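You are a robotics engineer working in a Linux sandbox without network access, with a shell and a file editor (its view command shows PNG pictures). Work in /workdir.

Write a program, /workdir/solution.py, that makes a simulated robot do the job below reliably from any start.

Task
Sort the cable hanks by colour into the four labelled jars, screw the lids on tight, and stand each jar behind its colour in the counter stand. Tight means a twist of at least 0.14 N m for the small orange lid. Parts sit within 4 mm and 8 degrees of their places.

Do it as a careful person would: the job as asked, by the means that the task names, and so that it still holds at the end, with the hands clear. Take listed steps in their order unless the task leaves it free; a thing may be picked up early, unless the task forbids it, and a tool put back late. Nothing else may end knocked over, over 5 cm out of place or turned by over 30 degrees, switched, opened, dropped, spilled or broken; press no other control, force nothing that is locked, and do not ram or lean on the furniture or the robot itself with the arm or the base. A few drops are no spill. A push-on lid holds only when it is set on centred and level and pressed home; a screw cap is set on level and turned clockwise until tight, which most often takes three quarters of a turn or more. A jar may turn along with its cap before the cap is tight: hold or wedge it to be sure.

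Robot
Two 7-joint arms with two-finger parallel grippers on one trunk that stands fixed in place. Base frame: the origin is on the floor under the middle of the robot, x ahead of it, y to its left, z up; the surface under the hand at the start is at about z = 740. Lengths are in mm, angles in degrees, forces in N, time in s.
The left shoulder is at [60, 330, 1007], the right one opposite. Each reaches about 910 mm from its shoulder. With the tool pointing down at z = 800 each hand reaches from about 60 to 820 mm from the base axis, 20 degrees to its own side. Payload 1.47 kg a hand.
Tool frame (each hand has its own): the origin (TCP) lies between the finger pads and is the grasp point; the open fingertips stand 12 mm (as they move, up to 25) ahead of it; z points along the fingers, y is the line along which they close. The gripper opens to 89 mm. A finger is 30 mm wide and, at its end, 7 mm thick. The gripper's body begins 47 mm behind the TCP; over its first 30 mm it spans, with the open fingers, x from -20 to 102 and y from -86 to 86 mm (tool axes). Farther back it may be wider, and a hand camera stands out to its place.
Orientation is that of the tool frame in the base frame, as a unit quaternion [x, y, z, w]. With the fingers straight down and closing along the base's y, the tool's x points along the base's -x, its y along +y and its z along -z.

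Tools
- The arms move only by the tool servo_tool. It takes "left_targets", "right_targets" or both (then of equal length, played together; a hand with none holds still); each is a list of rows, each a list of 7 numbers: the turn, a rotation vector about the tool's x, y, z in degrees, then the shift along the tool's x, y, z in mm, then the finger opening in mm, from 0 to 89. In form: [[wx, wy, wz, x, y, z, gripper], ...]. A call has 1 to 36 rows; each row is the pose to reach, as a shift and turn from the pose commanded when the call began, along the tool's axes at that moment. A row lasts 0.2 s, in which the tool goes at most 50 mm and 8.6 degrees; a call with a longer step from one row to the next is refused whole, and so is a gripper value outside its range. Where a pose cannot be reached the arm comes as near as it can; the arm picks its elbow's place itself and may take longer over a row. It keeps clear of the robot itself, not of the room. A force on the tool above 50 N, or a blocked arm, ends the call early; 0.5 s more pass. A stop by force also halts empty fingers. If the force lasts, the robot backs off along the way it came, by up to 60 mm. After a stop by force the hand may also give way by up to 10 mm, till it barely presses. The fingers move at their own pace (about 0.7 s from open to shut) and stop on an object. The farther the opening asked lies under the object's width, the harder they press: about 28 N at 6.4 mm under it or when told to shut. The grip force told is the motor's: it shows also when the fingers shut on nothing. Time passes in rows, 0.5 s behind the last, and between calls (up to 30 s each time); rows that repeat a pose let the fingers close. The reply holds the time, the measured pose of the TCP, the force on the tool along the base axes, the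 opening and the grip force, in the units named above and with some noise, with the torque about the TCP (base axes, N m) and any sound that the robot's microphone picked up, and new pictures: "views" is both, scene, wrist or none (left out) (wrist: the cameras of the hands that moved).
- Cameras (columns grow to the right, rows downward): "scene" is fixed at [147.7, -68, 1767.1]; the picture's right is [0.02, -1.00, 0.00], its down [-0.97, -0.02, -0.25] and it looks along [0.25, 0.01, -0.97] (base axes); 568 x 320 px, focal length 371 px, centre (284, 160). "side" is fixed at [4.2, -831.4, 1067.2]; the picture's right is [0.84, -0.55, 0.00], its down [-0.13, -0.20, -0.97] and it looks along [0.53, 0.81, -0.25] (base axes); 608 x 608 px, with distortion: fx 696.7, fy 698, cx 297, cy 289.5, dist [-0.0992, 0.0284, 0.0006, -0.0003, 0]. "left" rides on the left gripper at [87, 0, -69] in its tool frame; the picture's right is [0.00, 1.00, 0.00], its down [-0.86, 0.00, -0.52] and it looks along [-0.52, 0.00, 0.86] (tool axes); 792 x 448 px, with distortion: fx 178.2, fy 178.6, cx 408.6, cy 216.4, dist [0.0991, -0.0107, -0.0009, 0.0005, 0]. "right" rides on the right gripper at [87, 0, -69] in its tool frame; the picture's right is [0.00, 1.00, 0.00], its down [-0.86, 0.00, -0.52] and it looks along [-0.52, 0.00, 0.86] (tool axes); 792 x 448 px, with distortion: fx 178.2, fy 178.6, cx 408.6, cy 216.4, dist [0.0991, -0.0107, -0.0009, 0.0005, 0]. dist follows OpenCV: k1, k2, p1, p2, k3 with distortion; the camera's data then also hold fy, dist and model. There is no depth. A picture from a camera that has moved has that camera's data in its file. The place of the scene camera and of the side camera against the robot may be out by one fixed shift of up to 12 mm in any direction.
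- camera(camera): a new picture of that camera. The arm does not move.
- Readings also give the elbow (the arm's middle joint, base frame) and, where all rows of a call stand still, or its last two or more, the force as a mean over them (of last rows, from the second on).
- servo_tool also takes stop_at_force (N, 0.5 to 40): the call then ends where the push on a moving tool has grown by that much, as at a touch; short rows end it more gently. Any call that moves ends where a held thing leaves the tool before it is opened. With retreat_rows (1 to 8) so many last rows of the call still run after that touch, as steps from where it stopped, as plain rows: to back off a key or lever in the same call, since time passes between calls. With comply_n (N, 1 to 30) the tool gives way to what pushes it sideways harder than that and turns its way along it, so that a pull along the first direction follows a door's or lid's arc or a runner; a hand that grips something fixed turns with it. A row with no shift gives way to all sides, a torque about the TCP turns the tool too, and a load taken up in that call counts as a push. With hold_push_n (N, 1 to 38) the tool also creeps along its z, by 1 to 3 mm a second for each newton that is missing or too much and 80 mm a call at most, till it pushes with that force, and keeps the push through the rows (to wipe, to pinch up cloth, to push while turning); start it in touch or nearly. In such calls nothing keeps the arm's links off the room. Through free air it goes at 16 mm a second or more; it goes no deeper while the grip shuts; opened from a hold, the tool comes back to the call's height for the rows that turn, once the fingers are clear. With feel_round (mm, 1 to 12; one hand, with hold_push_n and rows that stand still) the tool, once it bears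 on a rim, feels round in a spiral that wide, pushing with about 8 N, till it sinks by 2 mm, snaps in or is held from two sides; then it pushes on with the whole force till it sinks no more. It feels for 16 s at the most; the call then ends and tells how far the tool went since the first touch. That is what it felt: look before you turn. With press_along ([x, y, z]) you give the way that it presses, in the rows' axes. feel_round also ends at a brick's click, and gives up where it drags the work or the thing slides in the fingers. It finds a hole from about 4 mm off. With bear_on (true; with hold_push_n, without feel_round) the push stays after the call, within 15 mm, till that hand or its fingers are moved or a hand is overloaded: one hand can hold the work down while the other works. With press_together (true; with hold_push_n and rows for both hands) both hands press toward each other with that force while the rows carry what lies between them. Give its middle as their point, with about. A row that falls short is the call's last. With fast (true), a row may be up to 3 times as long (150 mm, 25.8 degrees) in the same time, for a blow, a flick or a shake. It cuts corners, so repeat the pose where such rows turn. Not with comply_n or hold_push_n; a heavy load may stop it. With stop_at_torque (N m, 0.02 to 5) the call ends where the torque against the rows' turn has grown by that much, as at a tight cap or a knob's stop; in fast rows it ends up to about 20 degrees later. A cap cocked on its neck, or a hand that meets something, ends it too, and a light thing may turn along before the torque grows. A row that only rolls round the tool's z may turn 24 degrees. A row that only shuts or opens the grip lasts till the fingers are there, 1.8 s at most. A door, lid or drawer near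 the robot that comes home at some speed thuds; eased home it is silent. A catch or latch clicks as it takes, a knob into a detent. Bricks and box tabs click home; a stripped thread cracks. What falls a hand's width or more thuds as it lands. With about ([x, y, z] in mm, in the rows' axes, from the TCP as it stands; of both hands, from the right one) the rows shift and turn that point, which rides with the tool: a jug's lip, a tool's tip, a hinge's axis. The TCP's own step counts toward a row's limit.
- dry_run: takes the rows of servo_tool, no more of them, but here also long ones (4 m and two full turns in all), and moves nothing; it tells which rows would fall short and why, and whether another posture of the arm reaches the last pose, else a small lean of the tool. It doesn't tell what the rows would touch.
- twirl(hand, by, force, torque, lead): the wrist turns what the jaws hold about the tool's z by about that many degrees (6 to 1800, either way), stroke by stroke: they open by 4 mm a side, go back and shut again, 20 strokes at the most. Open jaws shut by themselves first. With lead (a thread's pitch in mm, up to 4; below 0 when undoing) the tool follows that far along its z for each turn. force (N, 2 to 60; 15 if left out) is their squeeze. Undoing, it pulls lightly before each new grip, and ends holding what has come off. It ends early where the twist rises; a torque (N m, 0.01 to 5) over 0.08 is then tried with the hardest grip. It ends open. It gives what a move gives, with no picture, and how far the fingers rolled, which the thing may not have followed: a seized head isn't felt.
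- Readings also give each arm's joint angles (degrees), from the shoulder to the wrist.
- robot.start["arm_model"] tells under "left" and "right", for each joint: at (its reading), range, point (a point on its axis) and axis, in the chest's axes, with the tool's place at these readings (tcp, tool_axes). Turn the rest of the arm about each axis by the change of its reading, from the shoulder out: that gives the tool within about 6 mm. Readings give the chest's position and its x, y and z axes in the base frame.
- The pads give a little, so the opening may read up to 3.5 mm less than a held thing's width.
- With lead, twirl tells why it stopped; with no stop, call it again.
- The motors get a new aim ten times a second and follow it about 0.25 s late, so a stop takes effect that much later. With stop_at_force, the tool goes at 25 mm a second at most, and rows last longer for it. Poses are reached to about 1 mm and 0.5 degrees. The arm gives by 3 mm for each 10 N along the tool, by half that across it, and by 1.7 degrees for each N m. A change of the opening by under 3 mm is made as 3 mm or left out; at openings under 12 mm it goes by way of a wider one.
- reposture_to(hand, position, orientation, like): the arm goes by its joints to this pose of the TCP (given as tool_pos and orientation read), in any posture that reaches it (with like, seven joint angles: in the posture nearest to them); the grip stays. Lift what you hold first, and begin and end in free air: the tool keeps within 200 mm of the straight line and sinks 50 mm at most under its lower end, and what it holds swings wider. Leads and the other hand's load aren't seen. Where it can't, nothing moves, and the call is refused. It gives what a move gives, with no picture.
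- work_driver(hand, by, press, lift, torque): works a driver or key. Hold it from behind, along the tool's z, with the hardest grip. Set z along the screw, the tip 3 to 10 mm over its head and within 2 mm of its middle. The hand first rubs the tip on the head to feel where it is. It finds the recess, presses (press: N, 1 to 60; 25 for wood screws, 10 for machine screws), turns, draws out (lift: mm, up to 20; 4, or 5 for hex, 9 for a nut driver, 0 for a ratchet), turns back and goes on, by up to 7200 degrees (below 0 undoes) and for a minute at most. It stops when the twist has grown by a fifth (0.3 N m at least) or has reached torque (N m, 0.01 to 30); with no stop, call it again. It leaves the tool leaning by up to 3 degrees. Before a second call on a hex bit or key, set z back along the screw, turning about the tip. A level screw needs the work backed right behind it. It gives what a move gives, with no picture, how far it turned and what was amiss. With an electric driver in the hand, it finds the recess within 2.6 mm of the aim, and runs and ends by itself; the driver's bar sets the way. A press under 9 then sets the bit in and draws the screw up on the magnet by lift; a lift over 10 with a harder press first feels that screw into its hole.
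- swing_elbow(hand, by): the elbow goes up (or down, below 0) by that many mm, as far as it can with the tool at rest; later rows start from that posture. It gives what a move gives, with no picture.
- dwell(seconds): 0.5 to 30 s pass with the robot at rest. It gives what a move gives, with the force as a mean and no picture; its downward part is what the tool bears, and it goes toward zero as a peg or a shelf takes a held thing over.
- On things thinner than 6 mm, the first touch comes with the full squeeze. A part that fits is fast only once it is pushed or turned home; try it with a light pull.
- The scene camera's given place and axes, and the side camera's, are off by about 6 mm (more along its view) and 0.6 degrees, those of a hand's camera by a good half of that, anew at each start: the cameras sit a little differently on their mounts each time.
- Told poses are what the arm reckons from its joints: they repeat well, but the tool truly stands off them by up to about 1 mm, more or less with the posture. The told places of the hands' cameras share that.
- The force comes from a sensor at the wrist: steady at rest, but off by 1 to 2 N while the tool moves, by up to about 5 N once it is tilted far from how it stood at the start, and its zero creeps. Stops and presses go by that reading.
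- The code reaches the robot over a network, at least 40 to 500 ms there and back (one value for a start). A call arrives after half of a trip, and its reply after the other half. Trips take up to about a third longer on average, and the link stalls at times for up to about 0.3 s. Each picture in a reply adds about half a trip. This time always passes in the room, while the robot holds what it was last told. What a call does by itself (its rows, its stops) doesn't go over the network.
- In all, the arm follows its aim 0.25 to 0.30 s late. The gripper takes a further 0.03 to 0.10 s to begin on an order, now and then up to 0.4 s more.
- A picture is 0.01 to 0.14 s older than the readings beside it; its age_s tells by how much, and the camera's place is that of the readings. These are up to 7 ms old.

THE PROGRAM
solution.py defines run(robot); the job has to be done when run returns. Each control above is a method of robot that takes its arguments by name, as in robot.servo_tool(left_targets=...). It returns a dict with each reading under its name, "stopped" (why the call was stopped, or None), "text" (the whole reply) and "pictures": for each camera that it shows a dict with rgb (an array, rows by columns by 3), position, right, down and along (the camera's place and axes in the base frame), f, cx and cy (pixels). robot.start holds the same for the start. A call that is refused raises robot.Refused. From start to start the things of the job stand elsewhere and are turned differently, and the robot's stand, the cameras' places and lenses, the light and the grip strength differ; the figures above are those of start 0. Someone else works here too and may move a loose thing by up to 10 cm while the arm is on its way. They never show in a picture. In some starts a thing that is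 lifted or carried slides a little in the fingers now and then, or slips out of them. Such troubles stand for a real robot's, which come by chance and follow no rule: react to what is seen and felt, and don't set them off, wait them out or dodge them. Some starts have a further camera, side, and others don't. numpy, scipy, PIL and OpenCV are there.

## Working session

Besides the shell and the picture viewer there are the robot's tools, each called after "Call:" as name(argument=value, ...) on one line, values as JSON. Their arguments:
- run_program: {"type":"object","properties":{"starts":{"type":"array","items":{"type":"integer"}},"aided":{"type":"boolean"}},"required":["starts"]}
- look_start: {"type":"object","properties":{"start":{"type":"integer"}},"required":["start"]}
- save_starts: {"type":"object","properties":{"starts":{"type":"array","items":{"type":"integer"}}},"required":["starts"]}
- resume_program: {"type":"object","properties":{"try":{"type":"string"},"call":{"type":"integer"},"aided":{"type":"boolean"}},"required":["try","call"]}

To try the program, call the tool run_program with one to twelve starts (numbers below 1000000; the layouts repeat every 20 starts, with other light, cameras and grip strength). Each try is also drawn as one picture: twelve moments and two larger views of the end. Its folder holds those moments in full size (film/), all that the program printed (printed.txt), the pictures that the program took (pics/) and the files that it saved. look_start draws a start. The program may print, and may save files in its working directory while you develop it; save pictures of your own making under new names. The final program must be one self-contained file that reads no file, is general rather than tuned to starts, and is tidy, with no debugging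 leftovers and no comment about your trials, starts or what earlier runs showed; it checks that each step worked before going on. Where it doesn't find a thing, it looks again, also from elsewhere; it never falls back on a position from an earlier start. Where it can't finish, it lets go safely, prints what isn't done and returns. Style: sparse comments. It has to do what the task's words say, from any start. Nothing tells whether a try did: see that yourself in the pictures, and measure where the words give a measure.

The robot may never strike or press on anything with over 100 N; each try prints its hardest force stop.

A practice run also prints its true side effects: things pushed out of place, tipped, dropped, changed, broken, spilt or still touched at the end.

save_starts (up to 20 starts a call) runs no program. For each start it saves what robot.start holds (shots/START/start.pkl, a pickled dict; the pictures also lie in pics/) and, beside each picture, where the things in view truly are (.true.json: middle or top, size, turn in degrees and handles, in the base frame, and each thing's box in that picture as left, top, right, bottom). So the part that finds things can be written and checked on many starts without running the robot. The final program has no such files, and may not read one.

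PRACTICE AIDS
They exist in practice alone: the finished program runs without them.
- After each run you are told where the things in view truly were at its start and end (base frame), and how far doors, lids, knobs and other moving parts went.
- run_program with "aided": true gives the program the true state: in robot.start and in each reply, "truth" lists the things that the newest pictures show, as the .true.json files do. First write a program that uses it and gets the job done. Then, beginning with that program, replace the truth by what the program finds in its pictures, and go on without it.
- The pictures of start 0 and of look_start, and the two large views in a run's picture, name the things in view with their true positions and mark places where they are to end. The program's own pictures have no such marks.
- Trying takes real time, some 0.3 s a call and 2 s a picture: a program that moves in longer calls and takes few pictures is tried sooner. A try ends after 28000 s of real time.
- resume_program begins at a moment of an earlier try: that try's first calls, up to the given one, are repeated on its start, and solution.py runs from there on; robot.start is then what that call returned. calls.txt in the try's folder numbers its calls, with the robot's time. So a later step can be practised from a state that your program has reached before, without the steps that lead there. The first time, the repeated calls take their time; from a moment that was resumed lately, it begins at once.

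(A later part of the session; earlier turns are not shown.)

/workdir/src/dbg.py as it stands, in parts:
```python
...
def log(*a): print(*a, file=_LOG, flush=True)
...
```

Call:
run_program(starts=[200,201,207,212], aided=true)

```text
start 200: the program crashed; ended at 358 s after 186 calls; force stops 1, the hardest at 74 N; side effects: jar lid is still touched; picture: runs/011_start200/film.png
truly, at the start (base frame, mm): white labelled jar middle [473.0, -260.0, 818.0], turned -90.0 degrees; white cable hank middle [444.0, 255.0, 762.0], turned 94.0 degrees; white cable hank middle [506.0, -385.0, 762.0], turned 94.0 degrees; pink labelled jar middle [473.0, 130.0, 818.0], turned -65.0 degrees; pink cable hank middle [320.0, 255.0, 762.0], turned 94.0 degrees; pink cable hank middle [382.0, -385.0, 762.0], turned 94.0 degrees; green labelled jar middle [418.0, -165.0, 818.0], turned -40.0 degrees; green cable hank middle [506.0, 255.0, 762.0], turned 94.0 degrees; green cable hank middle [320.0, -385.0, 762.0], turned 94.0 degrees; blue labelled jar middle [418.0, 35.0, 818.0], turned -15.0 degrees; blue cable hank middle [382.0, 255.0, 762.0], turned 94.0 degrees; blue cable hank middle [444.0, -385.0, 762.0], turned 94.0 degrees; small orange lid middle [328.0, 70.0, 756.0], turned 90.0 degrees; small orange lid middle [328.0, -20.0, 756.0], turned 120.0 degrees; small orange lid middle [316.0, -126.0, 756.0], turned 83.0 degrees; small orange lid middle [328.0, -200.0, 756.0], turned -180.0 degrees
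truly, at the end (base frame, mm): white labelled jar middle [473.0, -260.0, 818.0], turned -90.0 degrees; white cable hank middle [473.0, -269.0, 808.0], turned 36.0 degrees; white cable hank middle [473.0, -251.0, 809.0], turned 70.0 degrees; pink labelled jar middle [472.0, 130.0, 818.0], turned -65.0 degrees; pink cable hank middle [475.0, 120.0, 806.0], turned -118.0 degrees; pink cable hank middle [474.0, 139.0, 809.0], turned 65.0 degrees; green labelled jar middle [413.0, -161.0, 818.0], turned -53.0 degrees; green cable hank middle [419.0, -170.0, 808.0], turned 85.0 degrees; green cable hank middle [407.0, -155.0, 809.0], turned 85.0 degrees; blue labelled jar middle [418.0, 35.0, 818.0], turned -15.0 degrees; blue cable hank middle [421.0, 45.0, 808.0], turned -153.0 degrees; blue cable hank middle [410.0, 32.0, 806.0], turned 97.0 degrees; small orange lid middle [328.0, 70.0, 756.0], turned 90.0 degrees; small orange lid middle [472.0, 130.0, 883.0], turned 148.0 degrees; small orange lid middle [361.0, -252.0, 1016.0], turned 49.0 degrees; small orange lid middle [328.0, -200.0, 756.0], turned -180.0 degrees
the left arm fell short; trying again
Traceback (most recent call last):
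  File "solution.py", line 415, in persist
    step()
    ~~~~^^
  File "solution.py", line 572, in cap_jar
    self.hold_jar(holder, colour, heading)
    ~~~~~~~~~~~~~^^^^^^^^^^^^^^^^^^^^^^^^^
  File "solution.py", line 605, in hold_jar
    holder.go(*path[:-1], at_height(path[-1], JAR_RIM + 60), opening=80)
    ~~~~~~~~~^^^^^^^^^^^^^^^^^^^^^^^^^^^^^^^^^^^^^^^^^^^^^^^^^^^^^^^^^^^
  File "solution.py", line 277, in go
    raise Trouble(stopped or f'the {self.name} arm fell short')
<run_path>.Trouble: the left arm fell short

During handling of the above exception, another exception occurred:

Traceback (most recent call last):
  File "solution.py", line 736, in run
    job.run()
    ~~~~~~~^^
  File "solution.py", line 402, in run
    and self.persist(self.cap_jar, lambda: len(world.capped) == len(COLOURS))
        ~~~~~~~~~~~~^^^^^^^^^^^^^^^^^^^^^^^^^^^^^^^^^^^^^^^^^^^^^^^^^^^^^^^^^
  File "solution.py", line 419, in persist
    self.recover()
    ~~~~~~~~~~~~^^
  File "solution.py", line 426, in recover
    self.release(arm)
    ~~~~~~~~~~~~^^^^^
  File "solution.py", line 436, in release
    arm.go(*path)
    ~~~~~~^^^^^^^
  File "solution.py", line 277, in go
    raise Trouble(stopped or f'the {self.name} arm fell short')
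<run_path>.Trouble: stopped in row 13 (left hand): the force on the tool passed its limit at 74 N (the readings are from after the stop) (hand on the other arm); the commanded pose is now the measured one

start 201: the program ran to its end; ended at 592 s after 286 calls; force stops 0; side effects: none; picture: runs/011_start201/film.png
truly, at the start (base frame, mm): white labelled jar middle [410.0, -324.0, 818.0], turned 169.0 degrees; white cable hank middle [394.0, 205.0, 762.0], turned 94.0 degrees; white cable hank middle [456.0, -435.0, 762.0], turned 94.0 degrees; pink labelled jar middle [423.0, 80.0, 818.0], turned -65.0 degrees; pink cable hank middle [270.0, 205.0, 762.0], turned 94.0 degrees; pink cable hank middle [332.0, -435.0, 762.0], turned 94.0 degrees; green labelled jar middle [371.0, -226.0, 818.0], turned 131.0 degrees; green cable hank middle [456.0, 205.0, 762.0], turned 94.0 degrees; green cable hank middle [270.0, -435.0, 762.0], turned 94.0 degrees; blue labelled jar middle [368.0, -15.0, 818.0], turned -15.0 degrees; blue cable hank middle [332.0, 205.0, 762.0], turned 94.0 degrees; blue cable hank middle [394.0, -435.0, 762.0], turned 94.0 degrees; small orange lid middle [278.0, 20.0, 756.0], turned 90.0 degrees; small orange lid middle [278.0, -70.0, 756.0], turned 120.0 degrees; small orange lid middle [278.0, -160.0, 756.0], turned 150.0 degrees; small orange lid middle [278.0, -250.0, 756.0], turned 180.0 degrees
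truly, at the end (base frame, mm): white labelled jar middle [409.0, -324.0, 818.0], turned 170.0 degrees; white cable hank middle [392.0, 205.0, 762.0], turned 91.0 degrees; white cable hank middle [405.0, -333.0, 807.0], turned 95.0 degrees; pink labelled jar middle [421.0, 80.0, 818.0], turned -65.0 degrees; pink cable hank middle [268.0, 205.0, 762.0], turned 94.0 degrees; pink cable hank middle [415.0, 69.0, 808.0], turned 104.0 degrees; green labelled jar middle [370.0, -226.0, 818.0], turned 131.0 degrees; green cable hank middle [431.0, 195.0, 762.0], turned 76.0 degrees; green cable hank middle [372.0, -236.0, 807.0], turned 123.0 degrees; blue labelled jar middle [366.0, -15.0, 818.0], turned -15.0 degrees; blue cable hank middle [330.0, 205.0, 762.0], turned 94.0 degrees; blue cable hank middle [364.0, -14.0, 807.0], turned 52.0 degrees; small orange lid middle [276.0, 20.0, 756.0], turned 90.0 degrees; small orange lid middle [276.0, -70.0, 756.0], turned 120.0 degrees; small orange lid middle [277.0, -160.0, 756.0], turned 150.0 degrees; small orange lid middle [277.0, -250.0, 756.0], turned -180.0 degrees
the left arm fell short; trying again
the left arm fell short; trying again
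the left arm fell short; trying again
the left arm fell short; trying again
the left arm fell short; trying again
the left arm fell short; trying again
no arm reaches [442. 238.]; trying again
no arm reaches [442. 238.]; trying again
no arm reaches [442. 238.]; trying again
no arm reaches [442. 238.]; trying again

start 207: the program crashed; ended at 308 s after 168 calls; force stops 1, the hardest at 50 N; side effects: none; picture: runs/011_start207/film.png
truly, at the start (base frame, mm): white labelled jar middle [574.0, -319.0, 818.0], turned -90.0 degrees; white cable hank middle [544.0, 205.0, 762.0], turned 94.0 degrees; white cable hank middle [606.0, -435.0, 762.0], turned 94.0 degrees; pink labelled jar middle [573.0, 80.0, 818.0], turned -65.0 degrees; pink cable hank middle [420.0, 205.0, 762.0], turned 94.0 degrees; pink cable hank middle [482.0, -435.0, 762.0], turned 94.0 degrees; green labelled jar middle [524.0, -229.0, 818.0], turned 81.0 degrees; green cable hank middle [606.0, 205.0, 762.0], turned 94.0 degrees; green cable hank middle [420.0, -435.0, 762.0], turned 94.0 degrees; blue labelled jar middle [518.0, -15.0, 818.0], turned -15.0 degrees; blue cable hank middle [482.0, 205.0, 762.0], turned 94.0 degrees; blue cable hank middle [544.0, -435.0, 762.0], turned 94.0 degrees; small orange lid middle [428.0, 20.0, 756.0], turned 90.0 degrees; small orange lid middle [428.0, -70.0, 756.0], turned 120.0 degrees; small orange lid middle [428.0, -160.0, 756.0], turned 150.0 degrees; small orange lid middle [428.0, -250.0, 756.0], turned -180.0 degrees
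truly, at the end (base frame, mm): white labelled jar middle [573.0, -316.0, 818.0], turned -95.0 degrees; white cable hank middle [564.0, -322.0, 808.0], turned 3.0 degrees; white cable hank middle [577.0, -303.0, 808.0], turned -82.0 degrees; pink labelled jar middle [575.0, 77.0, 818.0], turned -65.0 degrees; pink cable hank middle [585.0, 79.0, 807.0], turned -117.0 degrees; pink cable hank middle [565.0, 86.0, 808.0], turned -10.0 degrees; green labelled jar middle [524.0, -229.0, 818.0], turned 81.0 degrees; green cable hank middle [513.0, -227.0, 808.0], turned 12.0 degrees; green cable hank middle [532.0, -220.0, 808.0], turned -124.0 degrees; blue labelled jar middle [518.0, -15.0, 818.0], turned -15.0 degrees; blue cable hank middle [512.0, -5.0, 808.0], turned -48.0 degrees; blue cable hank middle [526.0, -16.0, 809.0], turned -41.0 degrees; small orange lid middle [575.0, 77.0, 886.0], turned 49.0 degrees; small orange lid middle [428.0, -70.0, 756.0], turned 120.0 degrees; small orange lid middle [428.0, -160.0, 756.0], turned 150.0 degrees; small orange lid middle [428.0, -250.0, 756.0], turned -180.0 degrees
the lid of the pink jar does not tighten; trying again
Traceback (most recent call last):
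  File "solution.py", line 415, in persist
    step()
    ~~~~^^
  File "solution.py", line 574, in cap_jar
    self.screw(arm, colour)
    ~~~~~~~~~~^^^^^^^^^^^^^
  File "solution.py", line 647, in screw
    raise Trouble(f'the lid of the {colour} jar does not tighten')
<run_path>.Trouble: the lid of the pink jar does not tighten

During handling of the above exception, another exception occurred:

Traceback (most recent call last):
  File "solution.py", line 736, in run
    job.run()
    ~~~~~~~^^
  File "solution.py", line 402, in run
    and self.persist(self.cap_jar, lambda: len(world.capped) == len(COLOURS))
        ~~~~~~~~~~~~^^^^^^^^^^^^^^^^^^^^^^^^^^^^^^^^^^^^^^^^^^^^^^^^^^^^^^^^^
  File "solution.py", line 419, in persist
    self.recover()
    ~~~~~~~~~~~~^^
  File "solution.py", line 426, in recover
    self.release(arm)
    ~~~~~~~~~~~~^^^^^
  File "solution.py", line 439, in release
    arm.go(at_height(arm.pose, max(arm.pose[2], TRAVEL)))
    ~~~~~~^^^^^^^^^^^^^^^^^^^^^^^^^^^^^^^^^^^^^^^^^^^^^^^
  File "solution.py", line 277, in go
    raise Trouble(stopped or f'the {self.name} arm fell short')
<run_path>.Trouble: stopped in row 4 (right hand): the force on the tool passed its limit at 50 N (the readings are from after the stop) (hand on the other arm); the commanded pose is now the measured one

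start 212: the program ran to its end; ended at 728 s after 395 calls; force stops 0; side effects: none; picture: runs/011_start212/film.png
truly, at the start (base frame, mm): white labelled jar middle [573.0, -110.0, 818.0], turned -90.0 degrees; white cable hank middle [544.0, 405.0, 762.0], turned 94.0 degrees; white cable hank middle [606.0, -235.0, 762.0], turned 94.0 degrees; pink labelled jar middle [563.0, 295.0, 818.0], turned 76.0 degrees; pink cable hank middle [420.0, 405.0, 762.0], turned 94.0 degrees; pink cable hank middle [482.0, -235.0, 762.0], turned 94.0 degrees; green labelled jar middle [518.0, -15.0, 818.0], turned -40.0 degrees; green cable hank middle [606.0, 405.0, 762.0], turned 94.0 degrees; green cable hank middle [420.0, -235.0, 762.0], turned 94.0 degrees; blue labelled jar middle [518.0, 185.0, 818.0], turned -15.0 degrees; blue cable hank middle [482.0, 405.0, 762.0], turned 94.0 degrees; blue cable hank middle [544.0, -235.0, 762.0], turned 94.0 degrees; small orange lid middle [428.0, 220.0, 756.0], turned 90.0 degrees; small orange lid middle [428.0, 130.0, 756.0], turned 120.0 degrees; small orange lid middle [428.0, 40.0, 756.0], turned 150.0 degrees; small orange lid middle [428.0, -50.0, 756.0], turned -180.0 degrees
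truly, at the end (base frame, mm): white labelled jar middle [649.0, 198.0, 826.0], turned -121.0 degrees; white cable hank middle [645.0, 191.0, 815.0], turned 23.0 degrees; white cable hank middle [657.0, 203.0, 815.0], turned -127.0 degrees; pink labelled jar middle [649.0, 122.0, 826.0], turned 73.0 degrees; pink cable hank middle [653.0, 116.0, 816.0], turned 68.0 degrees; pink cable hank middle [652.0, 135.0, 816.0], turned -70.0 degrees; green labelled jar middle [649.0, 48.0, 826.0], turned -3.0 degrees; green cable hank middle [643.0, 39.0, 815.0], turned 56.0 degrees; green cable hank middle [651.0, 58.0, 815.0], turned 39.0 degrees; blue labelled jar middle [648.0, -28.0, 826.0], turned 15.0 degrees; blue cable hank middle [640.0, -23.0, 816.0], turned 108.0 degrees; blue cable hank middle [647.0, -36.0, 815.0], turned 110.0 degrees; small orange lid middle [648.0, -28.0, 891.0], turned -51.0 degrees; small orange lid middle [649.0, 122.0, 891.0], turned -123.0 degrees; small orange lid middle [649.0, 48.0, 891.0], turned 64.0 degrees; small orange lid middle [649.0, 198.0, 891.0], turned 73.0 degrees
```

```bash
cd /workdir; cat > lg.sh <<'E'
#!/bin/bash
# usage: lg.sh run from to [width]
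awk -v a=$2 -v b=$3 '/^[0-9]+ t/{n=$1} n>=a&&n<=b' runs/$1/log.txt | sed 's/ cable hank/ hank/; s/ labelled jar/ jar/; s/small orange //; s/cap_jar\///; s/sort_hank\///; s/stand_jar\///' | cut -c1-${4:-260}
E
chmod +x lg.sh; grep -n "short\|stopped" runs/011_start201/log.txt | head -5 | cut -c1-420; echo; grep -B3 -m1 "short\|out of" runs/011_start200/log.txt | cut -c1-420; echo; ./lg.sh 011_start207 136 170
```

```text
83:81 t164.4 sort_hank/put_hank/go l [355.4 -230.7 942.0 15.2 54.5] q [52 43 41 81 -78 93 122] F [-0.3 0.1 -1.0] T [0.00 -0.09 0.00] w 21.6 ['left hand out of reach, approached as far as the arm can: row 12 (row 12: the arm would meet the other arm; short by 4.0 mm and 0.0 degrees)']
89:85 t173.9 recover/release/go l [453.0 249.1 779.0 94.2 -35.0] q [-21 12 20 142 55 39 45] F [-0.4 0.0 1.1] T [0.08 -0.07 0.03] w 21.6 ["stopped in row 1 (left hand): the force on the tool changed by as much as was asked; the commanded pose now lies on the row's line, as far along as the tool got"]
110:108 t220.6 sort_hank/put_hank/go l [356.9 -229.7 1003.4 15.0 55.1] q [50 41 47 78 -80 98 117] F [0.0 0.1 -0.9] T [-0.01 -0.07 0.00] w 22.3 ['left hand out of reach, approached as far as the arm can: row 1 (row 1: the arm would meet the other arm; short by 5.0 mm and 0.0 degrees)']
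112:109 t221.6 sort_hank/put_hank/go l [356.9 -229.8 1003.7 15.0 55.1] q [50 41 47 78 -80 98 117] F [0.1 0.2 -0.7] T [-0.02 -0.03 -0.01] w 22.3 ['left hand out of reach, approached as far as the arm can: row 1 (row 1: the arm would meet the other arm; short by 5.0 mm and 0.0 degrees)']
117:113 t231.0 recover/release/go l [448.9 247.8 779.9 98.3 -35.1] q [-34 12 34 144 56 35 47] F [-0.6 0.7 0.9] T [0.07 -0.04 0.00] w 22.3 ["stopped in row 1 (left hand): the force on the tool changed by as much as was asked; the commanded pose now lies on the row's line, as far along as the tool got"]

      > small orange lid [316 -125 973] yaw 83.0 tilt 1 rel [0 1 15]
184 t348.3 cap_jar/rest/go r [330.1 -475.1 1037.1 0.1 0.1] q [-21 -34 -6 136 -3 78 -25] F [0.0 0.4 0.2] T [-0.07 0.01 0.00] w 58.8 
      > small orange lid [330 -475 1022] yaw -37.0 tilt 0 rel [-0 -0 15]
185 t353.7 cap_jar/hold_jar/go l [408.4 -163.3 985.8 23.9 79.9] q [57 41 31 87 -89 107 128] F [-1.3 -0.3 1.2] T [0.01 0.15 -0.12] w 80.1 ['left hand out of reach, approached as far as the arm can: row 23 (row 23: the arm would meet the other arm; short by 39.0 mm and 0.0 degrees)']

136 t245.7 hold_jar/go r [566.4 81.6 946.7 -25.2 80.2] q [84 43 -34 93 -69 64 127] F [0.4 0.0 -0.1] T [-0.11 0.03 0.09] w 80.0 
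138 t247.8 hold_jar/go r [569.1 82.0 814.4 -25.8 80.1] q [82 60 -32 87 -65 62 137] F [0.2 0.1 0.1] T [-0.10 0.06 0.07] w 80.0 
140 t249.1 hold_jar/go r [567.6 81.3 815.8 -25.2 80.1] q [82 60 -32 88 -66 61 137] F [0.5 0.1 -0.1] T [-0.11 0.03 0.06] w 80.0 
141 t250.9 hold_jar/fingers r [567.6 81.6 816.0 -25.2 80.1] q [82 60 -32 88 -66 61 137] F [0.3 0.2 0.0] T [-0.12 0.03 0.05] w 53.6 
      > pink hank [563 88 808] yaw -10.0 tilt 7 rel [-9 -4 -5]
142 t253.8 set_lid/go l [573.7 79.8 936.1 19.8 -0.4] q [-7 26 40 94 -18 66 57] F [0.1 -0.1 -0.1] T [0.02 0.03 0.00] w 58.3 
      > lid [574 80 922] yaw 170.0 tilt 0 rel [0 -0 14]
145 t255.5 set_lid/go l [572.6 78.7 915.2 19.3 0.0] q [-7 27 40 96 -19 64 58] F [0.1 -0.2 0.0] T [0.02 0.03 0.00] w 58.3 
      > lid [573 79 901] yaw 169.0 tilt 0 rel [0 -0 14]
146 t257.1 set_lid/go l [572.9 79.2 910.6 19.3 0.3] q [-7 27 39 97 -19 62 58] F [-0.1 0.2 0.8] T [0.00 0.04 -0.01] w 58.3 ["stopped in row 5 (left hand): the force on the tool changed by as much as was asked; the commanded pose now lies on the row's line, as f
      > lid [574 79 896] yaw 169.0 tilt 0 rel [1 1 15]
147 t275.2 set_lid l [573.3 76.1 902.2 20.0 0.8] q [-4 27 37 98 -19 61 59] F [0.9 3.8 6.3] T [0.29 -0.03 0.01] w 58.3 ['the left tool went since the first touch: [0.7, -2.5, 0.1]']
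      > pink jar [574 77 818] yaw -65.0 tilt 1 rel [-0 -0 84]
      > pink hank [583 79 807] yaw -114.0 tilt 10 rel [9 1 95]
      > pink hank [563 86 808] yaw -10.0 tilt 7 rel [-8 -12 94]
      > lid [574 77 888] yaw 170.0 tilt 1 rel [1 -1 14]
149 t277.1 screw/fingers l [573.0 75.8 902.3 20.2 0.6] q [-4 27 37 97 -19 61 59] F [0.1 -0.1 0.0] T [0.01 0.01 0.00] w 68.4 
      > pink jar [573 79 818] yaw -65.0 tilt 1 rel [0 -2 84]
      > pink hank [582 82 807] yaw -114.0 tilt 10 rel [10 -2 95]
      > pink hank [562 88 809] yaw -10.0 tilt 7 rel [-7 -15 93]
      > lid [574 79 888] yaw 170.0 tilt 1 rel [2 -3 14]
150 t278.0 screw/go l [569.8 73.1 894.6 19.2 0.0] q [-5 28 37 99 -19 60 58] F [0.0 -0.1 0.1] T [0.01 0.01 0.00] w 68.4 
151 t279.9 screw/fingers l [570.9 75.1 895.0 19.6 0.3] q [-5 28 37 98 -19 60 58] F [-0.2 3.0 2.3] T [0.00 0.04 -0.02] w 58.3 
      > pink jar [574 78 818] yaw -65.0 tilt 2 rel [3 -2 77]
      > pink hank [584 80 807] yaw -116.0 tilt 9 rel [13 -0 88]
      > pink hank [563 86 809] yaw -10.0 tilt 7 rel [-4 -13 86]
      > lid [575 76 888] yaw 169.0 tilt 2 rel [4 1 7]
152 t283.0 screw/twist l [572.6 78.2 893.8 -70.2 0.4] q [-15 33 51 98 -28 63 -26] F [1.7 6.4 2.7] T [-0.17 0.48 0.06] w 58.3 
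      > pink jar [573 76 819] yaw -65.0 tilt 2 rel [2 -0 75]
      > pink hank [583 78 808] yaw -117.0 tilt 8 rel [3 -10 86]
      > pink hank [563 85 809] yaw -10.0 tilt 9 rel [-10 6 85]
      > lid [574 73 887] yaw 79.0 tilt 2 rel [5 0 7]
153 t285.5 screw/fingers l [573.8 80.7 894.0 -70.1 0.8] q [-16 33 51 97 -27 63 -27] F [0.2 -0.2 0.0] T [0.01 0.03 -0.01] w 69.3 
      > pink jar [573 79 819] yaw -65.0 tilt 2 rel [0 -0 75]
      > pink hank [583 81 808] yaw -116.0 tilt 9 rel [2 -11 86]
      > pink hank [563 88 809] yaw -10.0 tilt 8 rel [-12 6 85]
      > lid [574 77 887] yaw 79.0 tilt 2 rel [3 1 7]
154 t288.8 screw/go l [569.9 69.2 896.5 19.5 2.2] q [-2 26 35 99 -19 59 60] F [0.4 1.2 -0.1] T [0.02 0.02 -0.02] w 69.6 
155 t290.4 screw/fingers l [570.2 71.4 897.8 19.5 2.4] q [-2 26 34 99 -19 59 59] F [-0.5 4.4 2.1] T [0.08 -0.03 0.04] w 58.9 
      > pink jar [575 76 819] yaw -65.0 tilt 3 rel [3 -2 79]
      > pink hank [584 78 808] yaw -117.0 tilt 9 rel [11 -1 90]
      > pink hank [564 85 810] yaw -10.0 tilt 8 rel [-5 -14 88]
      > lid [577 74 888] yaw 165.0 tilt 3 rel [7 -0 10]
156 t292.9 screw/twist l [572.1 74.7 897.0 -48.8 0.7] q [-10 29 44 99 -25 61 -6] F [0.3 1.2 0.1] T [0.01 -0.01 -0.03] w 58.3 ['stopped in row 6 (left hand): the torque grew by the amount asked; the commanded pose is now the measured one']
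      > pink jar [575 74 819] yaw -66.0 tilt 4 rel [1 0 78]
      > pink hank [585 76 808] yaw -118.0 tilt 7 rel [6 -8 89]
      > pink hank [565 83 811] yaw -11.0 tilt 10 rel [-12 2 86]
      > lid [576 69 888] yaw 97.0 tilt 4 rel [7 1 9]
157 t294.2 screw/twist l [572.4 75.0 897.0 -54.7 0.6] q [-11 30 46 99 -25 61 -12] F [1.2 1.4 -0.2] T [0.03 0.04 0.04] w 58.3 
158 t295.3 screw/twist l [572.8 75.3 897.1 -60.7 0.4] q [-12 30 46 98 -26 61 -18] F [2.0 2.0 -0.1] T [-0.01 0.10 0.05] w 58.3 
      > pink hank [584 75 809] yaw -118.0 tilt 6 rel [5 -8 88]
159 t296.5 screw/twist l [572.4 75.4 897.0 -66.7 0.4] q [-13 31 47 98 -26 61 -23] F [2.1 2.1 0.4] T [-0.12 0.21 0.07] w 58.3 
160 t297.6 screw/twist l [572.9 75.5 897.0 -72.5 0.2] q [-13 31 48 98 -27 62 -29] F [1.9 2.4 0.4] T [-0.17 0.38 0.07] w 58.3 
161 t298.8 screw/twist l [573.1 75.8 896.9 -78.6 0.2] q [-14 32 49 98 -27 62 -35] F [2.3 2.2 0.1] T [-0.22 0.23 0.06] w 58.3 
162 t299.9 screw/twist l [573.4 75.8 896.8 -84.4 0.2] q [-15 32 50 98 -28 62 -40] F [2.7 3.3 0.2] T [-0.15 0.39 0.07] w 58.3 
163 t301.0 screw/twist l [573.7 76.4 896.6 -90.6 -0.2] q [-15 33 51 98 -29 63 -46] F [2.6 3.4 0.1] T [-0.09 0.44 0.07] w 58.3 
164 t302.1 screw/twist l [573.7 76.3 896.6 -96.6 -0.2] q [-16 33 52 98 -30 63 -51] F [3.0 3.4 -0.1] T [-0.12 0.39 0.07] w 58.3 
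165 t303.6 recover/release/fingers l [574.1 75.1 897.3 -96.5 -0.5] q [-15 33 52 97 -30 64 -51] F [1.1 -1.8 0.7] T [0.07 0.09 0.07] w 73.9 
      > pink jar [574 75 819] yaw -65.0 tilt 3 rel [1 1 78]
      > pink hank [584 77 808] yaw -117.0 tilt 8 rel [-2 -9 89]
      > pink hank [564 84 810] yaw -10.0 tilt 10 rel [-7 12 87]
      > lid [573 71 887] yaw 49.0 tilt 3 rel [4 1 10]
166 t305.0 recover/release/go l [570.8 74.6 987.1 -96.5 -0.4] q [-16 28 54 89 -24 75 -55] F [0.1 0.0 0.0] T [0.01 0.00 0.00] w 74.5 
      > pink hank [585 76 808] yaw -117.0 tilt 7 rel [-2 -12 179]
167 t306.3 recover/release/fingers r [569.0 76.7 816.8 -25.9 80.3] q [82 59 -32 89 -66 61 139] F [0.1 0.1 -0.2] T [-0.13 0.01 0.08] w 69.6 
      > pink jar [575 77 818] yaw -65.0 tilt 0 rel [2 -3 5]
      > pink hank [585 79 807] yaw -117.0 tilt 10 rel [-8 -9 15]
      > pink hank [565 86 808] yaw -10.0 tilt 7 rel [-10 -6 -6]
      > lid [575 77 886] yaw 49.0 tilt 0 rel [69 -5 -6]
168 t308.1 recover/release/go r [568.5 73.7 959.6 -25.6 81.1] q [86 42 -36 95 -69 64 127] F [0.0 0.6 -3.6] T [-0.15 -0.13 0.06] w 69.6 ['stopped in row 4 (right hand): the force on the tool passed its limit at 50 N (the readings are from after the stop) (hand 
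```

```bash
cd /workdir; grep -A1 "set_lid" runs/011_start212/log.txt | grep -v "hank\|^--" | sed 's/cap_jar\///; s/small orange //; s/q \[[^]]*\]//' | cut -c1-200; grep -n "screw/twist" runs/011_start212/log.txt | head -12 | sed 's/cap_jar\///; s/q \[[^]]*\]//'| cut -c1-170;  grep -v hank runs/011_start212/log.txt | grep -A1 "^[0-9]* t[0-9.]* stand_jar\(/go\)\? " | grep -v "^--" | sed 's/small orange //; s/q \[[^]]*\]//' | cut -c1-130 | head -60
```

```text
142 t258.9 set_lid/go r [571.3 -109.0 936.5 70.4 -0.1]  F [0.1 -0.3 0.1] T [0.04 0.02 0.00] w 58.3 
      > lid [571 -109 923] yaw -167.0 tilt 2 rel [-0 -0 13]
145 t260.8 set_lid/go r [572.5 -109.5 915.0 70.3 -0.1]  F [-0.1 -0.2 0.3] T [0.03 -0.01 0.01] w 58.3 
      > lid [572 -110 901] yaw -167.0 tilt 2 rel [-1 -0 14]
146 t263.2 set_lid/go r [572.8 -110.1 901.6 70.4 -0.1]  F [0.4 0.8 0.1] T [0.00 -0.06 0.01] w 58.3 
      > lid [572 -110 888] yaw -167.0 tilt 0 rel [-0 -1 14]
191 t350.0 set_lid/go r [522.3 -13.9 936.7 74.3 0.1]  F [-0.2 -0.1 0.2] T [-0.01 -0.02 0.00] w 58.8 
      > lid [522 -14 922] yaw 124.0 tilt 0 rel [-0 -0 15]
194 t351.8 set_lid/go r [521.7 -15.0 914.8 74.3 0.1]  F [0.0 0.1 0.6] T [-0.03 0.00 0.00] w 58.8 
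      > lid [521 -15 900] yaw 124.0 tilt 0 rel [-0 -1 15]
195 t353.5 set_lid/go r [521.8 -14.6 910.9 74.3 0.2]  F [-0.1 -0.4 0.7] T [0.02 -0.01 0.00] w 58.8 ["stopped in row 5 (right hand): the force on the tool changed by as much as was asked; the commanded
      > lid [521 -15 896] yaw 124.0 tilt 0 rel [-1 -1 15]
196 t357.8 set_lid r [523.0 -13.5 902.2 74.2 -0.0]  F [-0.1 -0.4 1.3] T [-0.02 -0.02 -0.02] w 58.8 ['the right tool went since the first touch: [0.8, 0.9, -8.1]', 'stopped in row 2 (right hand): it sa
      > lid [523 -14 888] yaw 125.0 tilt 0 rel [-0 0 14]
241 t446.5 set_lid/go l [515.5 182.7 935.3 41.0 0.3]  F [0.8 -0.6 0.2] T [0.09 0.10 0.01] w 58.3 
      > lid [516 183 926] yaw 8.0 tilt 1 rel [1 0 9]
244 t448.4 set_lid/go l [517.0 184.9 914.4 41.4 -0.3]  F [0.4 -0.7 0.3] T [0.11 0.04 0.02] w 58.3 
      > lid [517 185 905] yaw 9.0 tilt 2 rel [0 -0 9]
245 t450.7 set_lid/go l [517.7 183.8 906.1 41.5 0.1]  F [0.4 -0.5 1.0] T [0.10 0.08 0.01] w 58.3 ["stopped in row 7 (left hand): the force on the tool changed by as much as was asked; the commanded po
      > lid [518 184 897] yaw 9.0 tilt 1 rel [0 0 9]
246 t454.9 set_lid l [518.7 183.9 897.4 41.5 0.2]  F [0.4 -0.3 1.2] T [0.06 0.05 0.01] w 58.3 ['the left tool went since the first touch: [0.7, 0.2, -8.6]', 'stopped in row 2 (left hand): it sank and 
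      > lid [519 184 888] yaw 9.0 tilt 0 rel [0 0 9]
301 t564.1 set_lid/go l [429.6 228.1 937.0 38.4 0.0]  F [0.8 -0.5 -0.1] T [0.10 0.12 0.02] w 58.0 
      > lid [430 228 923] yaw -62.0 tilt 0 rel [0 0 14]
304 t566.0 set_lid/go l [429.2 230.2 914.5 37.8 0.3]  F [0.5 -0.8 0.0] T [0.13 0.08 0.01] w 58.0 
      > lid [429 230 900] yaw -62.0 tilt 1 rel [-0 -0 14]
305 t568.4 set_lid/go l [429.7 230.0 901.8 38.3 -0.2]  F [0.8 -0.9 0.2] T [0.14 0.10 0.00] w 58.0 ["stopped in row 7 (left hand): the force on the tool changed by as much as was asked; the commanded p
      > lid [430 230 888] yaw -62.0 tilt 0 rel [0 0 14]
168:151 t269.4 screw/twist r [572.9 -109.1 897.0 -19.5 -0.5]  F [-1.1 -0.1 3.6] T [0.36 -0.03 0.04] w 58.3 
172:155 t277.5 screw/twist r [573.2 -109.7 897.0 -19.6 -0.1]  F [-1.3 -0.5 3.5] T [0.00 0.08 0.03] w 58.3 
176:159 t285.6 screw/twist r [572.8 -109.8 897.1 -19.6 -0.1]  F [-0.4 0.1 3.0] T [0.08 0.03 0.02] w 58.3 
181:163 t293.7 screw/twist r [573.3 -109.5 897.3 -19.8 -0.1]  F [-0.6 -0.7 2.2] T [-0.02 0.04 0.02] w 58.3 
185:167 t301.9 screw/twist r [572.8 -109.9 896.8 -3.7 -0.1]  F [-0.7 0.3 1.1] T [0.02 0.01 -0.15] w 58.3 ['stopped in row 6 (right hand): the torque grew by the amount as
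186:168 t303.1 screw/twist r [572.9 -109.8 896.8 -8.9 0.0]  F [0.1 -0.4 0.0] T [0.02 -0.02 0.21] w 58.3 
187:169 t304.3 screw/twist r [572.9 -109.7 896.7 -15.1 0.0]  F [0.4 -0.6 0.1] T [0.05 0.05 0.24] w 58.3 
188:170 t305.4 screw/twist r [572.9 -109.9 896.6 -20.5 0.0]  F [0.1 -0.6 0.2] T [0.02 -0.10 0.57] w 58.3 
219:201 t364.2 screw/twist r [523.1 -14.1 897.2 -16.0 0.0]  F [0.4 -1.4 3.9] T [-0.20 0.14 0.01] w 58.8 
224:205 t372.3 screw/twist r [523.8 -14.0 897.1 -16.4 0.1]  F [0.6 -2.7 3.8] T [-0.13 -0.06 0.02] w 58.8 
228:209 t381.0 screw/twist r [523.5 -13.7 894.9 -15.4 0.1]  F [1.5 -3.5 3.3] T [-0.15 -0.12 0.01] w 58.8 
233:213 t389.5 screw/twist r [523.6 -14.3 895.0 -15.9 0.3]  F [3.5 -3.0 2.8] T [-0.10 -0.17 0.02] w 58.8 
343 t640.1 stand_jar/go l [649.2 45.6 923.1 -90.5 0.0]  F [0.6 -1.0 -1.2] T [0.15 0.07 0.02] w 58.3 
      > green labelled jar [649 47 857] yaw -3.0 tilt 1 rel [-1 0 66]
344 t641.5 stand_jar l [649.2 45.5 923.3 -90.5 0.0]  F [0.4 -0.9 -1.2] T [0.14 0.05 0.02] w 58.3 
345 t644.2 stand_jar/go l [650.5 46.0 892.4 -90.5 0.0]  F [0.5 -0.7 0.1] T [0.11 0.08 0.03] w 58.3 ["stopped in row 10 (left hand)
      > green labelled jar [650 47 826] yaw -3.0 tilt 1 rel [-1 1 66]
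347 t647.1 stand_jar/go l [649.7 45.7 988.6 -90.5 -0.0]  F [0.6 -0.9 0.0] T [0.14 0.07 0.02] w 72.5 
349 t650.6 stand_jar/fetch_jar/go l [429.2 229.7 938.5 -100.2 -0.1]  F [1.1 -1.0 0.0] T [0.14 0.15 0.03] w 76.3 
356 t660.6 stand_jar/go l [649.6 123.2 923.5 -70.2 0.2]  F [0.7 -0.8 -1.0] T [0.12 0.11 0.02] w 58.3 
      > pink labelled jar [649 122 857] yaw 73.0 tilt 0 rel [1 1 67]
357 t662.0 stand_jar l [649.6 123.2 923.6 -70.2 0.2]  F [0.8 -0.8 -1.1] T [0.12 0.12 0.01] w 58.3 
358 t663.6 stand_jar/go l [648.7 122.9 914.8 -70.2 0.1]  F [0.3 -1.0 -0.7] T [0.14 0.07 0.03] w 58.3 ["stopped in row 4 (left hand
      > pink labelled jar [649 123 848] yaw 73.0 tilt 0 rel [-0 0 67]
359 t665.0 stand_jar l [648.9 122.6 914.7 -70.2 0.1]  F [-1.9 -0.2 5.2] T [0.19 0.20 0.04] w 58.3 
360 t666.0 stand_jar/go l [649.2 123.4 918.5 -70.2 0.1]  F [0.9 -0.9 -1.5] T [0.13 0.13 0.02] w 58.3 
      > pink labelled jar [649 122 852] yaw 73.0 tilt 0 rel [1 0 67]
361 t667.0 stand_jar/go l [649.2 123.2 923.4 -70.2 0.1]  F [0.7 -0.6 -1.4] T [0.08 0.10 0.01] w 58.3 
      > pink labelled jar [649 123 856] yaw 73.0 tilt 0 rel [-0 0 67]
362 t668.4 stand_jar l [649.1 123.2 923.2 -70.2 0.1]  F [0.5 -0.6 -1.3] T [0.09 0.08 0.01] w 58.3 
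363 t671.2 stand_jar/go l [648.7 122.8 893.1 -70.2 0.4]  F [0.7 -0.8 -0.4] T [0.13 0.09 0.02] w 58.3 ["stopped in row 10 (left han
      > pink labelled jar [649 122 826] yaw 73.0 tilt 0 rel [0 0 67]
365 t674.1 stand_jar/go l [648.3 122.2 988.2 -70.2 0.4]  F [0.5 -1.0 -0.3] T [0.15 0.08 0.02] w 72.5 
367 t678.4 choose/rest/go l [328.7 493.8 1039.5 0.5 -0.2]  F [0.7 -0.8 -0.6] T [0.12 0.09 0.02] w 72.5 
375 t692.1 stand_jar/go r [648.5 -30.3 923.5 69.6 15.2]  F [0.4 -0.3 -0.5] T [0.01 0.08 0.03] w 58.0 
      > blue labelled jar [649 -29 856] yaw 15.0 tilt 0 rel [-16 -0 65]
376 t693.5 stand_jar r [648.5 -30.3 923.2 69.6 15.2]  F [0.2 -0.2 -0.4] T [0.00 0.05 0.01] w 58.0 
377 t696.3 stand_jar/go r [648.4 -29.7 892.9 70.1 15.2]  F [0.3 0.0 0.5] T [-0.04 0.06 0.01] w 58.0 ["stopped in row 10 (right han
      > blue labelled jar [648 -28 826] yaw 15.0 tilt 0 rel [-16 -1 65]
379 t699.1 stand_jar/go r [647.8 -30.0 987.9 70.2 15.2]  F [0.1 -0.4 -0.1] T [0.03 0.03 0.01] w 72.0 
381 t702.9 choose/rest/go r [329.9 -324.2 1038.1 -0.3 0.0]  F [0.5 0.0 0.2] T [-0.01 0.07 0.01] w 72.0 
389 t717.7 stand_jar/go l [647.9 198.0 922.5 -70.2 15.0]  F [0.4 -1.4 -1.3] T [0.20 0.05 0.02] w 58.3 
      > white labelled jar [648 197 856] yaw -122.0 tilt 0 rel [-16 0 64]
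390 t719.1 stand_jar l [648.0 198.1 922.4 -70.2 15.0]  F [0.5 -1.5 -1.4] T [0.20 0.06 0.02] w 58.3 
391 t721.8 stand_jar/go l [648.5 198.7 892.6 -69.7 15.0]  F [0.6 -1.5 -0.2] T [0.18 0.06 0.03] w 58.3 ["stopped in row 10 (left ha
      > white labelled jar [649 198 826] yaw -121.0 tilt 0 rel [-16 -0 65]
393 t724.6 stand_jar/go l [648.5 199.1 988.1 -69.7 15.0]  F [0.3 -1.3 -0.2] T [0.18 0.04 0.00] w 72.5 
395 t728.3 rest/go l [329.8 494.3 1037.8 0.0 0.1]  F [1.2 -0.9 -0.8] T [0.14 0.16 0.01] w 72.5 
```

```bash
cd /workdir; for r in 200 207 212; do echo == $r; awk '/^[0-9]+ t/{c=$3; l=$0} /put_hank/&&/stopped/{print substr($0,1,150)} /> .* hank/&&c~/put_hank\/go/{if(!s[$2 $NF $(NF-1) $(NF-2)]++ && $NF+0<60) print}' runs/011_start$r/log.txt | sed 's/q \[[^]]*\]//; s/ cable hank//;s/sort_hank.//' | awk '/>/{if($5+0>0 && $2==p){n++; if(n>0&&n!=1&&n!=2) next} else n=0; p=$2} {print}' | head -42; done
```

```text
== 200
      > white [506 -384 973] yaw -23.0 tilt 90 rel [-30 -1 38]
      > white [471 -260 973] yaw 91.0 tilt 1 rel [-29 -1 39]
      > white [470 -261 874] yaw 90.0 tilt 1 rel [-29 -1 38]
      > blue [445 -383 972] yaw -173.0 tilt 90 rel [-28 -1 38]
      > blue [417 36 975] yaw 87.0 tilt 1 rel [-26 -1 39]
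      > blue [416 37 876] yaw 87.0 tilt 1 rel [-27 -1 39]
      > pink [382 -384 972] yaw -55.0 tilt 90 rel [-28 -0 39]
      > pink [470 132 974] yaw 75.0 tilt 1 rel [-27 -1 39]
      > pink [471 130 954] yaw 75.0 tilt 1 rel [-27 -2 39]
      > green [321 -385 973] yaw 167.0 tilt 90 rel [-28 -1 38]
      > green [418 -166 973] yaw 120.0 tilt 1 rel [-28 0 39]
      > green [417 -166 954] yaw 120.0 tilt 1 rel [-28 -1 40]
      > white [445 254 973] yaw -175.0 tilt 90 rel [-29 1 38]
      > white [472 -261 974] yaw 3.0 tilt 178 rel [-27 0 39]
      > white [471 -261 876] yaw 3.0 tilt 178 rel [-27 0 38]
      > blue [381 255 972] yaw 172.0 tilt 90 rel [-27 -1 38]
      > blue [418 34 974] yaw -134.0 tilt 176 rel [-27 -2 39]
      > blue [419 35 875] yaw -135.0 tilt 176 rel [-27 -2 38]
      > pink [320 257 972] yaw 2.0 tilt 90 rel [-34 -1 34]
      > pink [474 130 975] yaw -105.0 tilt 1 rel [-33 -1 34]
      > pink [472 130 953] yaw -105.0 tilt 1 rel [-34 -1 33]
== 207
      > white [608 -434 971] yaw 173.0 tilt 90 rel [-28 -1 38]
      > white [575 -321 975] yaw -91.0 tilt 2 rel [-28 -1 39]
      > white [575 -320 954] yaw -91.0 tilt 2 rel [-28 -2 39]
      > blue [546 -434 970] yaw 179.0 tilt 90 rel [-28 -2 40]
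      > blue [522 -17 973] yaw -61.0 tilt 2 rel [-27 -2 40]
      > blue [521 -15 874] yaw -61.0 tilt 2 rel [-28 -1 40]
      > pink [483 -434 971] yaw 178.0 tilt 90 rel [-28 -1 39]
      > pink [575 80 954] yaw -32.0 tilt 2 rel [-27 -1 39]
      > green [421 -433 972] yaw -179.0 tilt 90 rel [-28 -0 38]
      > green [523 -228 971] yaw -76.0 tilt 1 rel [-28 -1 39]
      > green [524 -226 955] yaw -76.0 tilt 1 rel [-28 -1 38]
      > white [543 204 972] yaw 0.0 tilt 90 rel [-28 -1 40]
      > white [573 -320 972] yaw -32.0 tilt 177 rel [-29 -0 39]
      > white [572 -321 951] yaw -32.0 tilt 177 rel [-30 0 39]
      > blue [481 205 971] yaw -167.0 tilt 90 rel [-28 -0 39]
      > blue [521 -16 974] yaw -58.0 tilt 178 rel [-29 -0 39]
      > blue [519 -15 952] yaw -59.0 tilt 177 rel [-29 0 39]
      > pink [421 206 972] yaw -175.0 tilt 90 rel [-34 -1 33]
      > pink [575 79 973] yaw -106.0 tilt 1 rel [-35 -1 33]
      > pink [564 93 809] yaw -30.0 tilt 6 rel [-98 13 51]
== 212
      > white [606 -234 971] yaw 174.0 tilt 90 rel [-28 -1 39]
      > white [574 -110 974] yaw -75.0 tilt 2 rel [-28 -1 38]
      > blue [544 -234 971] yaw -177.0 tilt 90 rel [-28 -1 39]
      > blue [518 184 973] yaw 58.0 tilt 2 rel [-28 -2 39]
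      > blue [515 185 875] yaw 58.0 tilt 2 rel [-28 -2 38]
      > pink [482 -234 973] yaw -155.0 tilt 90 rel [-28 -1 38]
      > pink [567 297 974] yaw -61.0 tilt 2 rel [-27 0 43]
      > pink [567 295 950] yaw -60.0 tilt 2 rel [-27 1 43]
      > green [421 -234 971] yaw -4.0 tilt 90 rel [-27 -1 39]
      > green [517 -15 974] yaw 76.0 tilt 2 rel [-28 -2 40]
      > green [516 -16 952] yaw 76.0 tilt 2 rel [-29 -2 39]
      > white [571 -110 956] yaw 2.0 tilt 177 rel [-27 -1 38]
      > blue [482 404 972] yaw -178.0 tilt 90 rel [-28 -0 39]
      > blue [517 184 974] yaw 77.0 tilt 177 rel [-29 -1 39]
      > blue [516 183 953] yaw 77.0 tilt 177 rel [-28 -0 38]
      > pink [420 403 972] yaw 170.0 tilt 90 rel [-28 -1 39]
```

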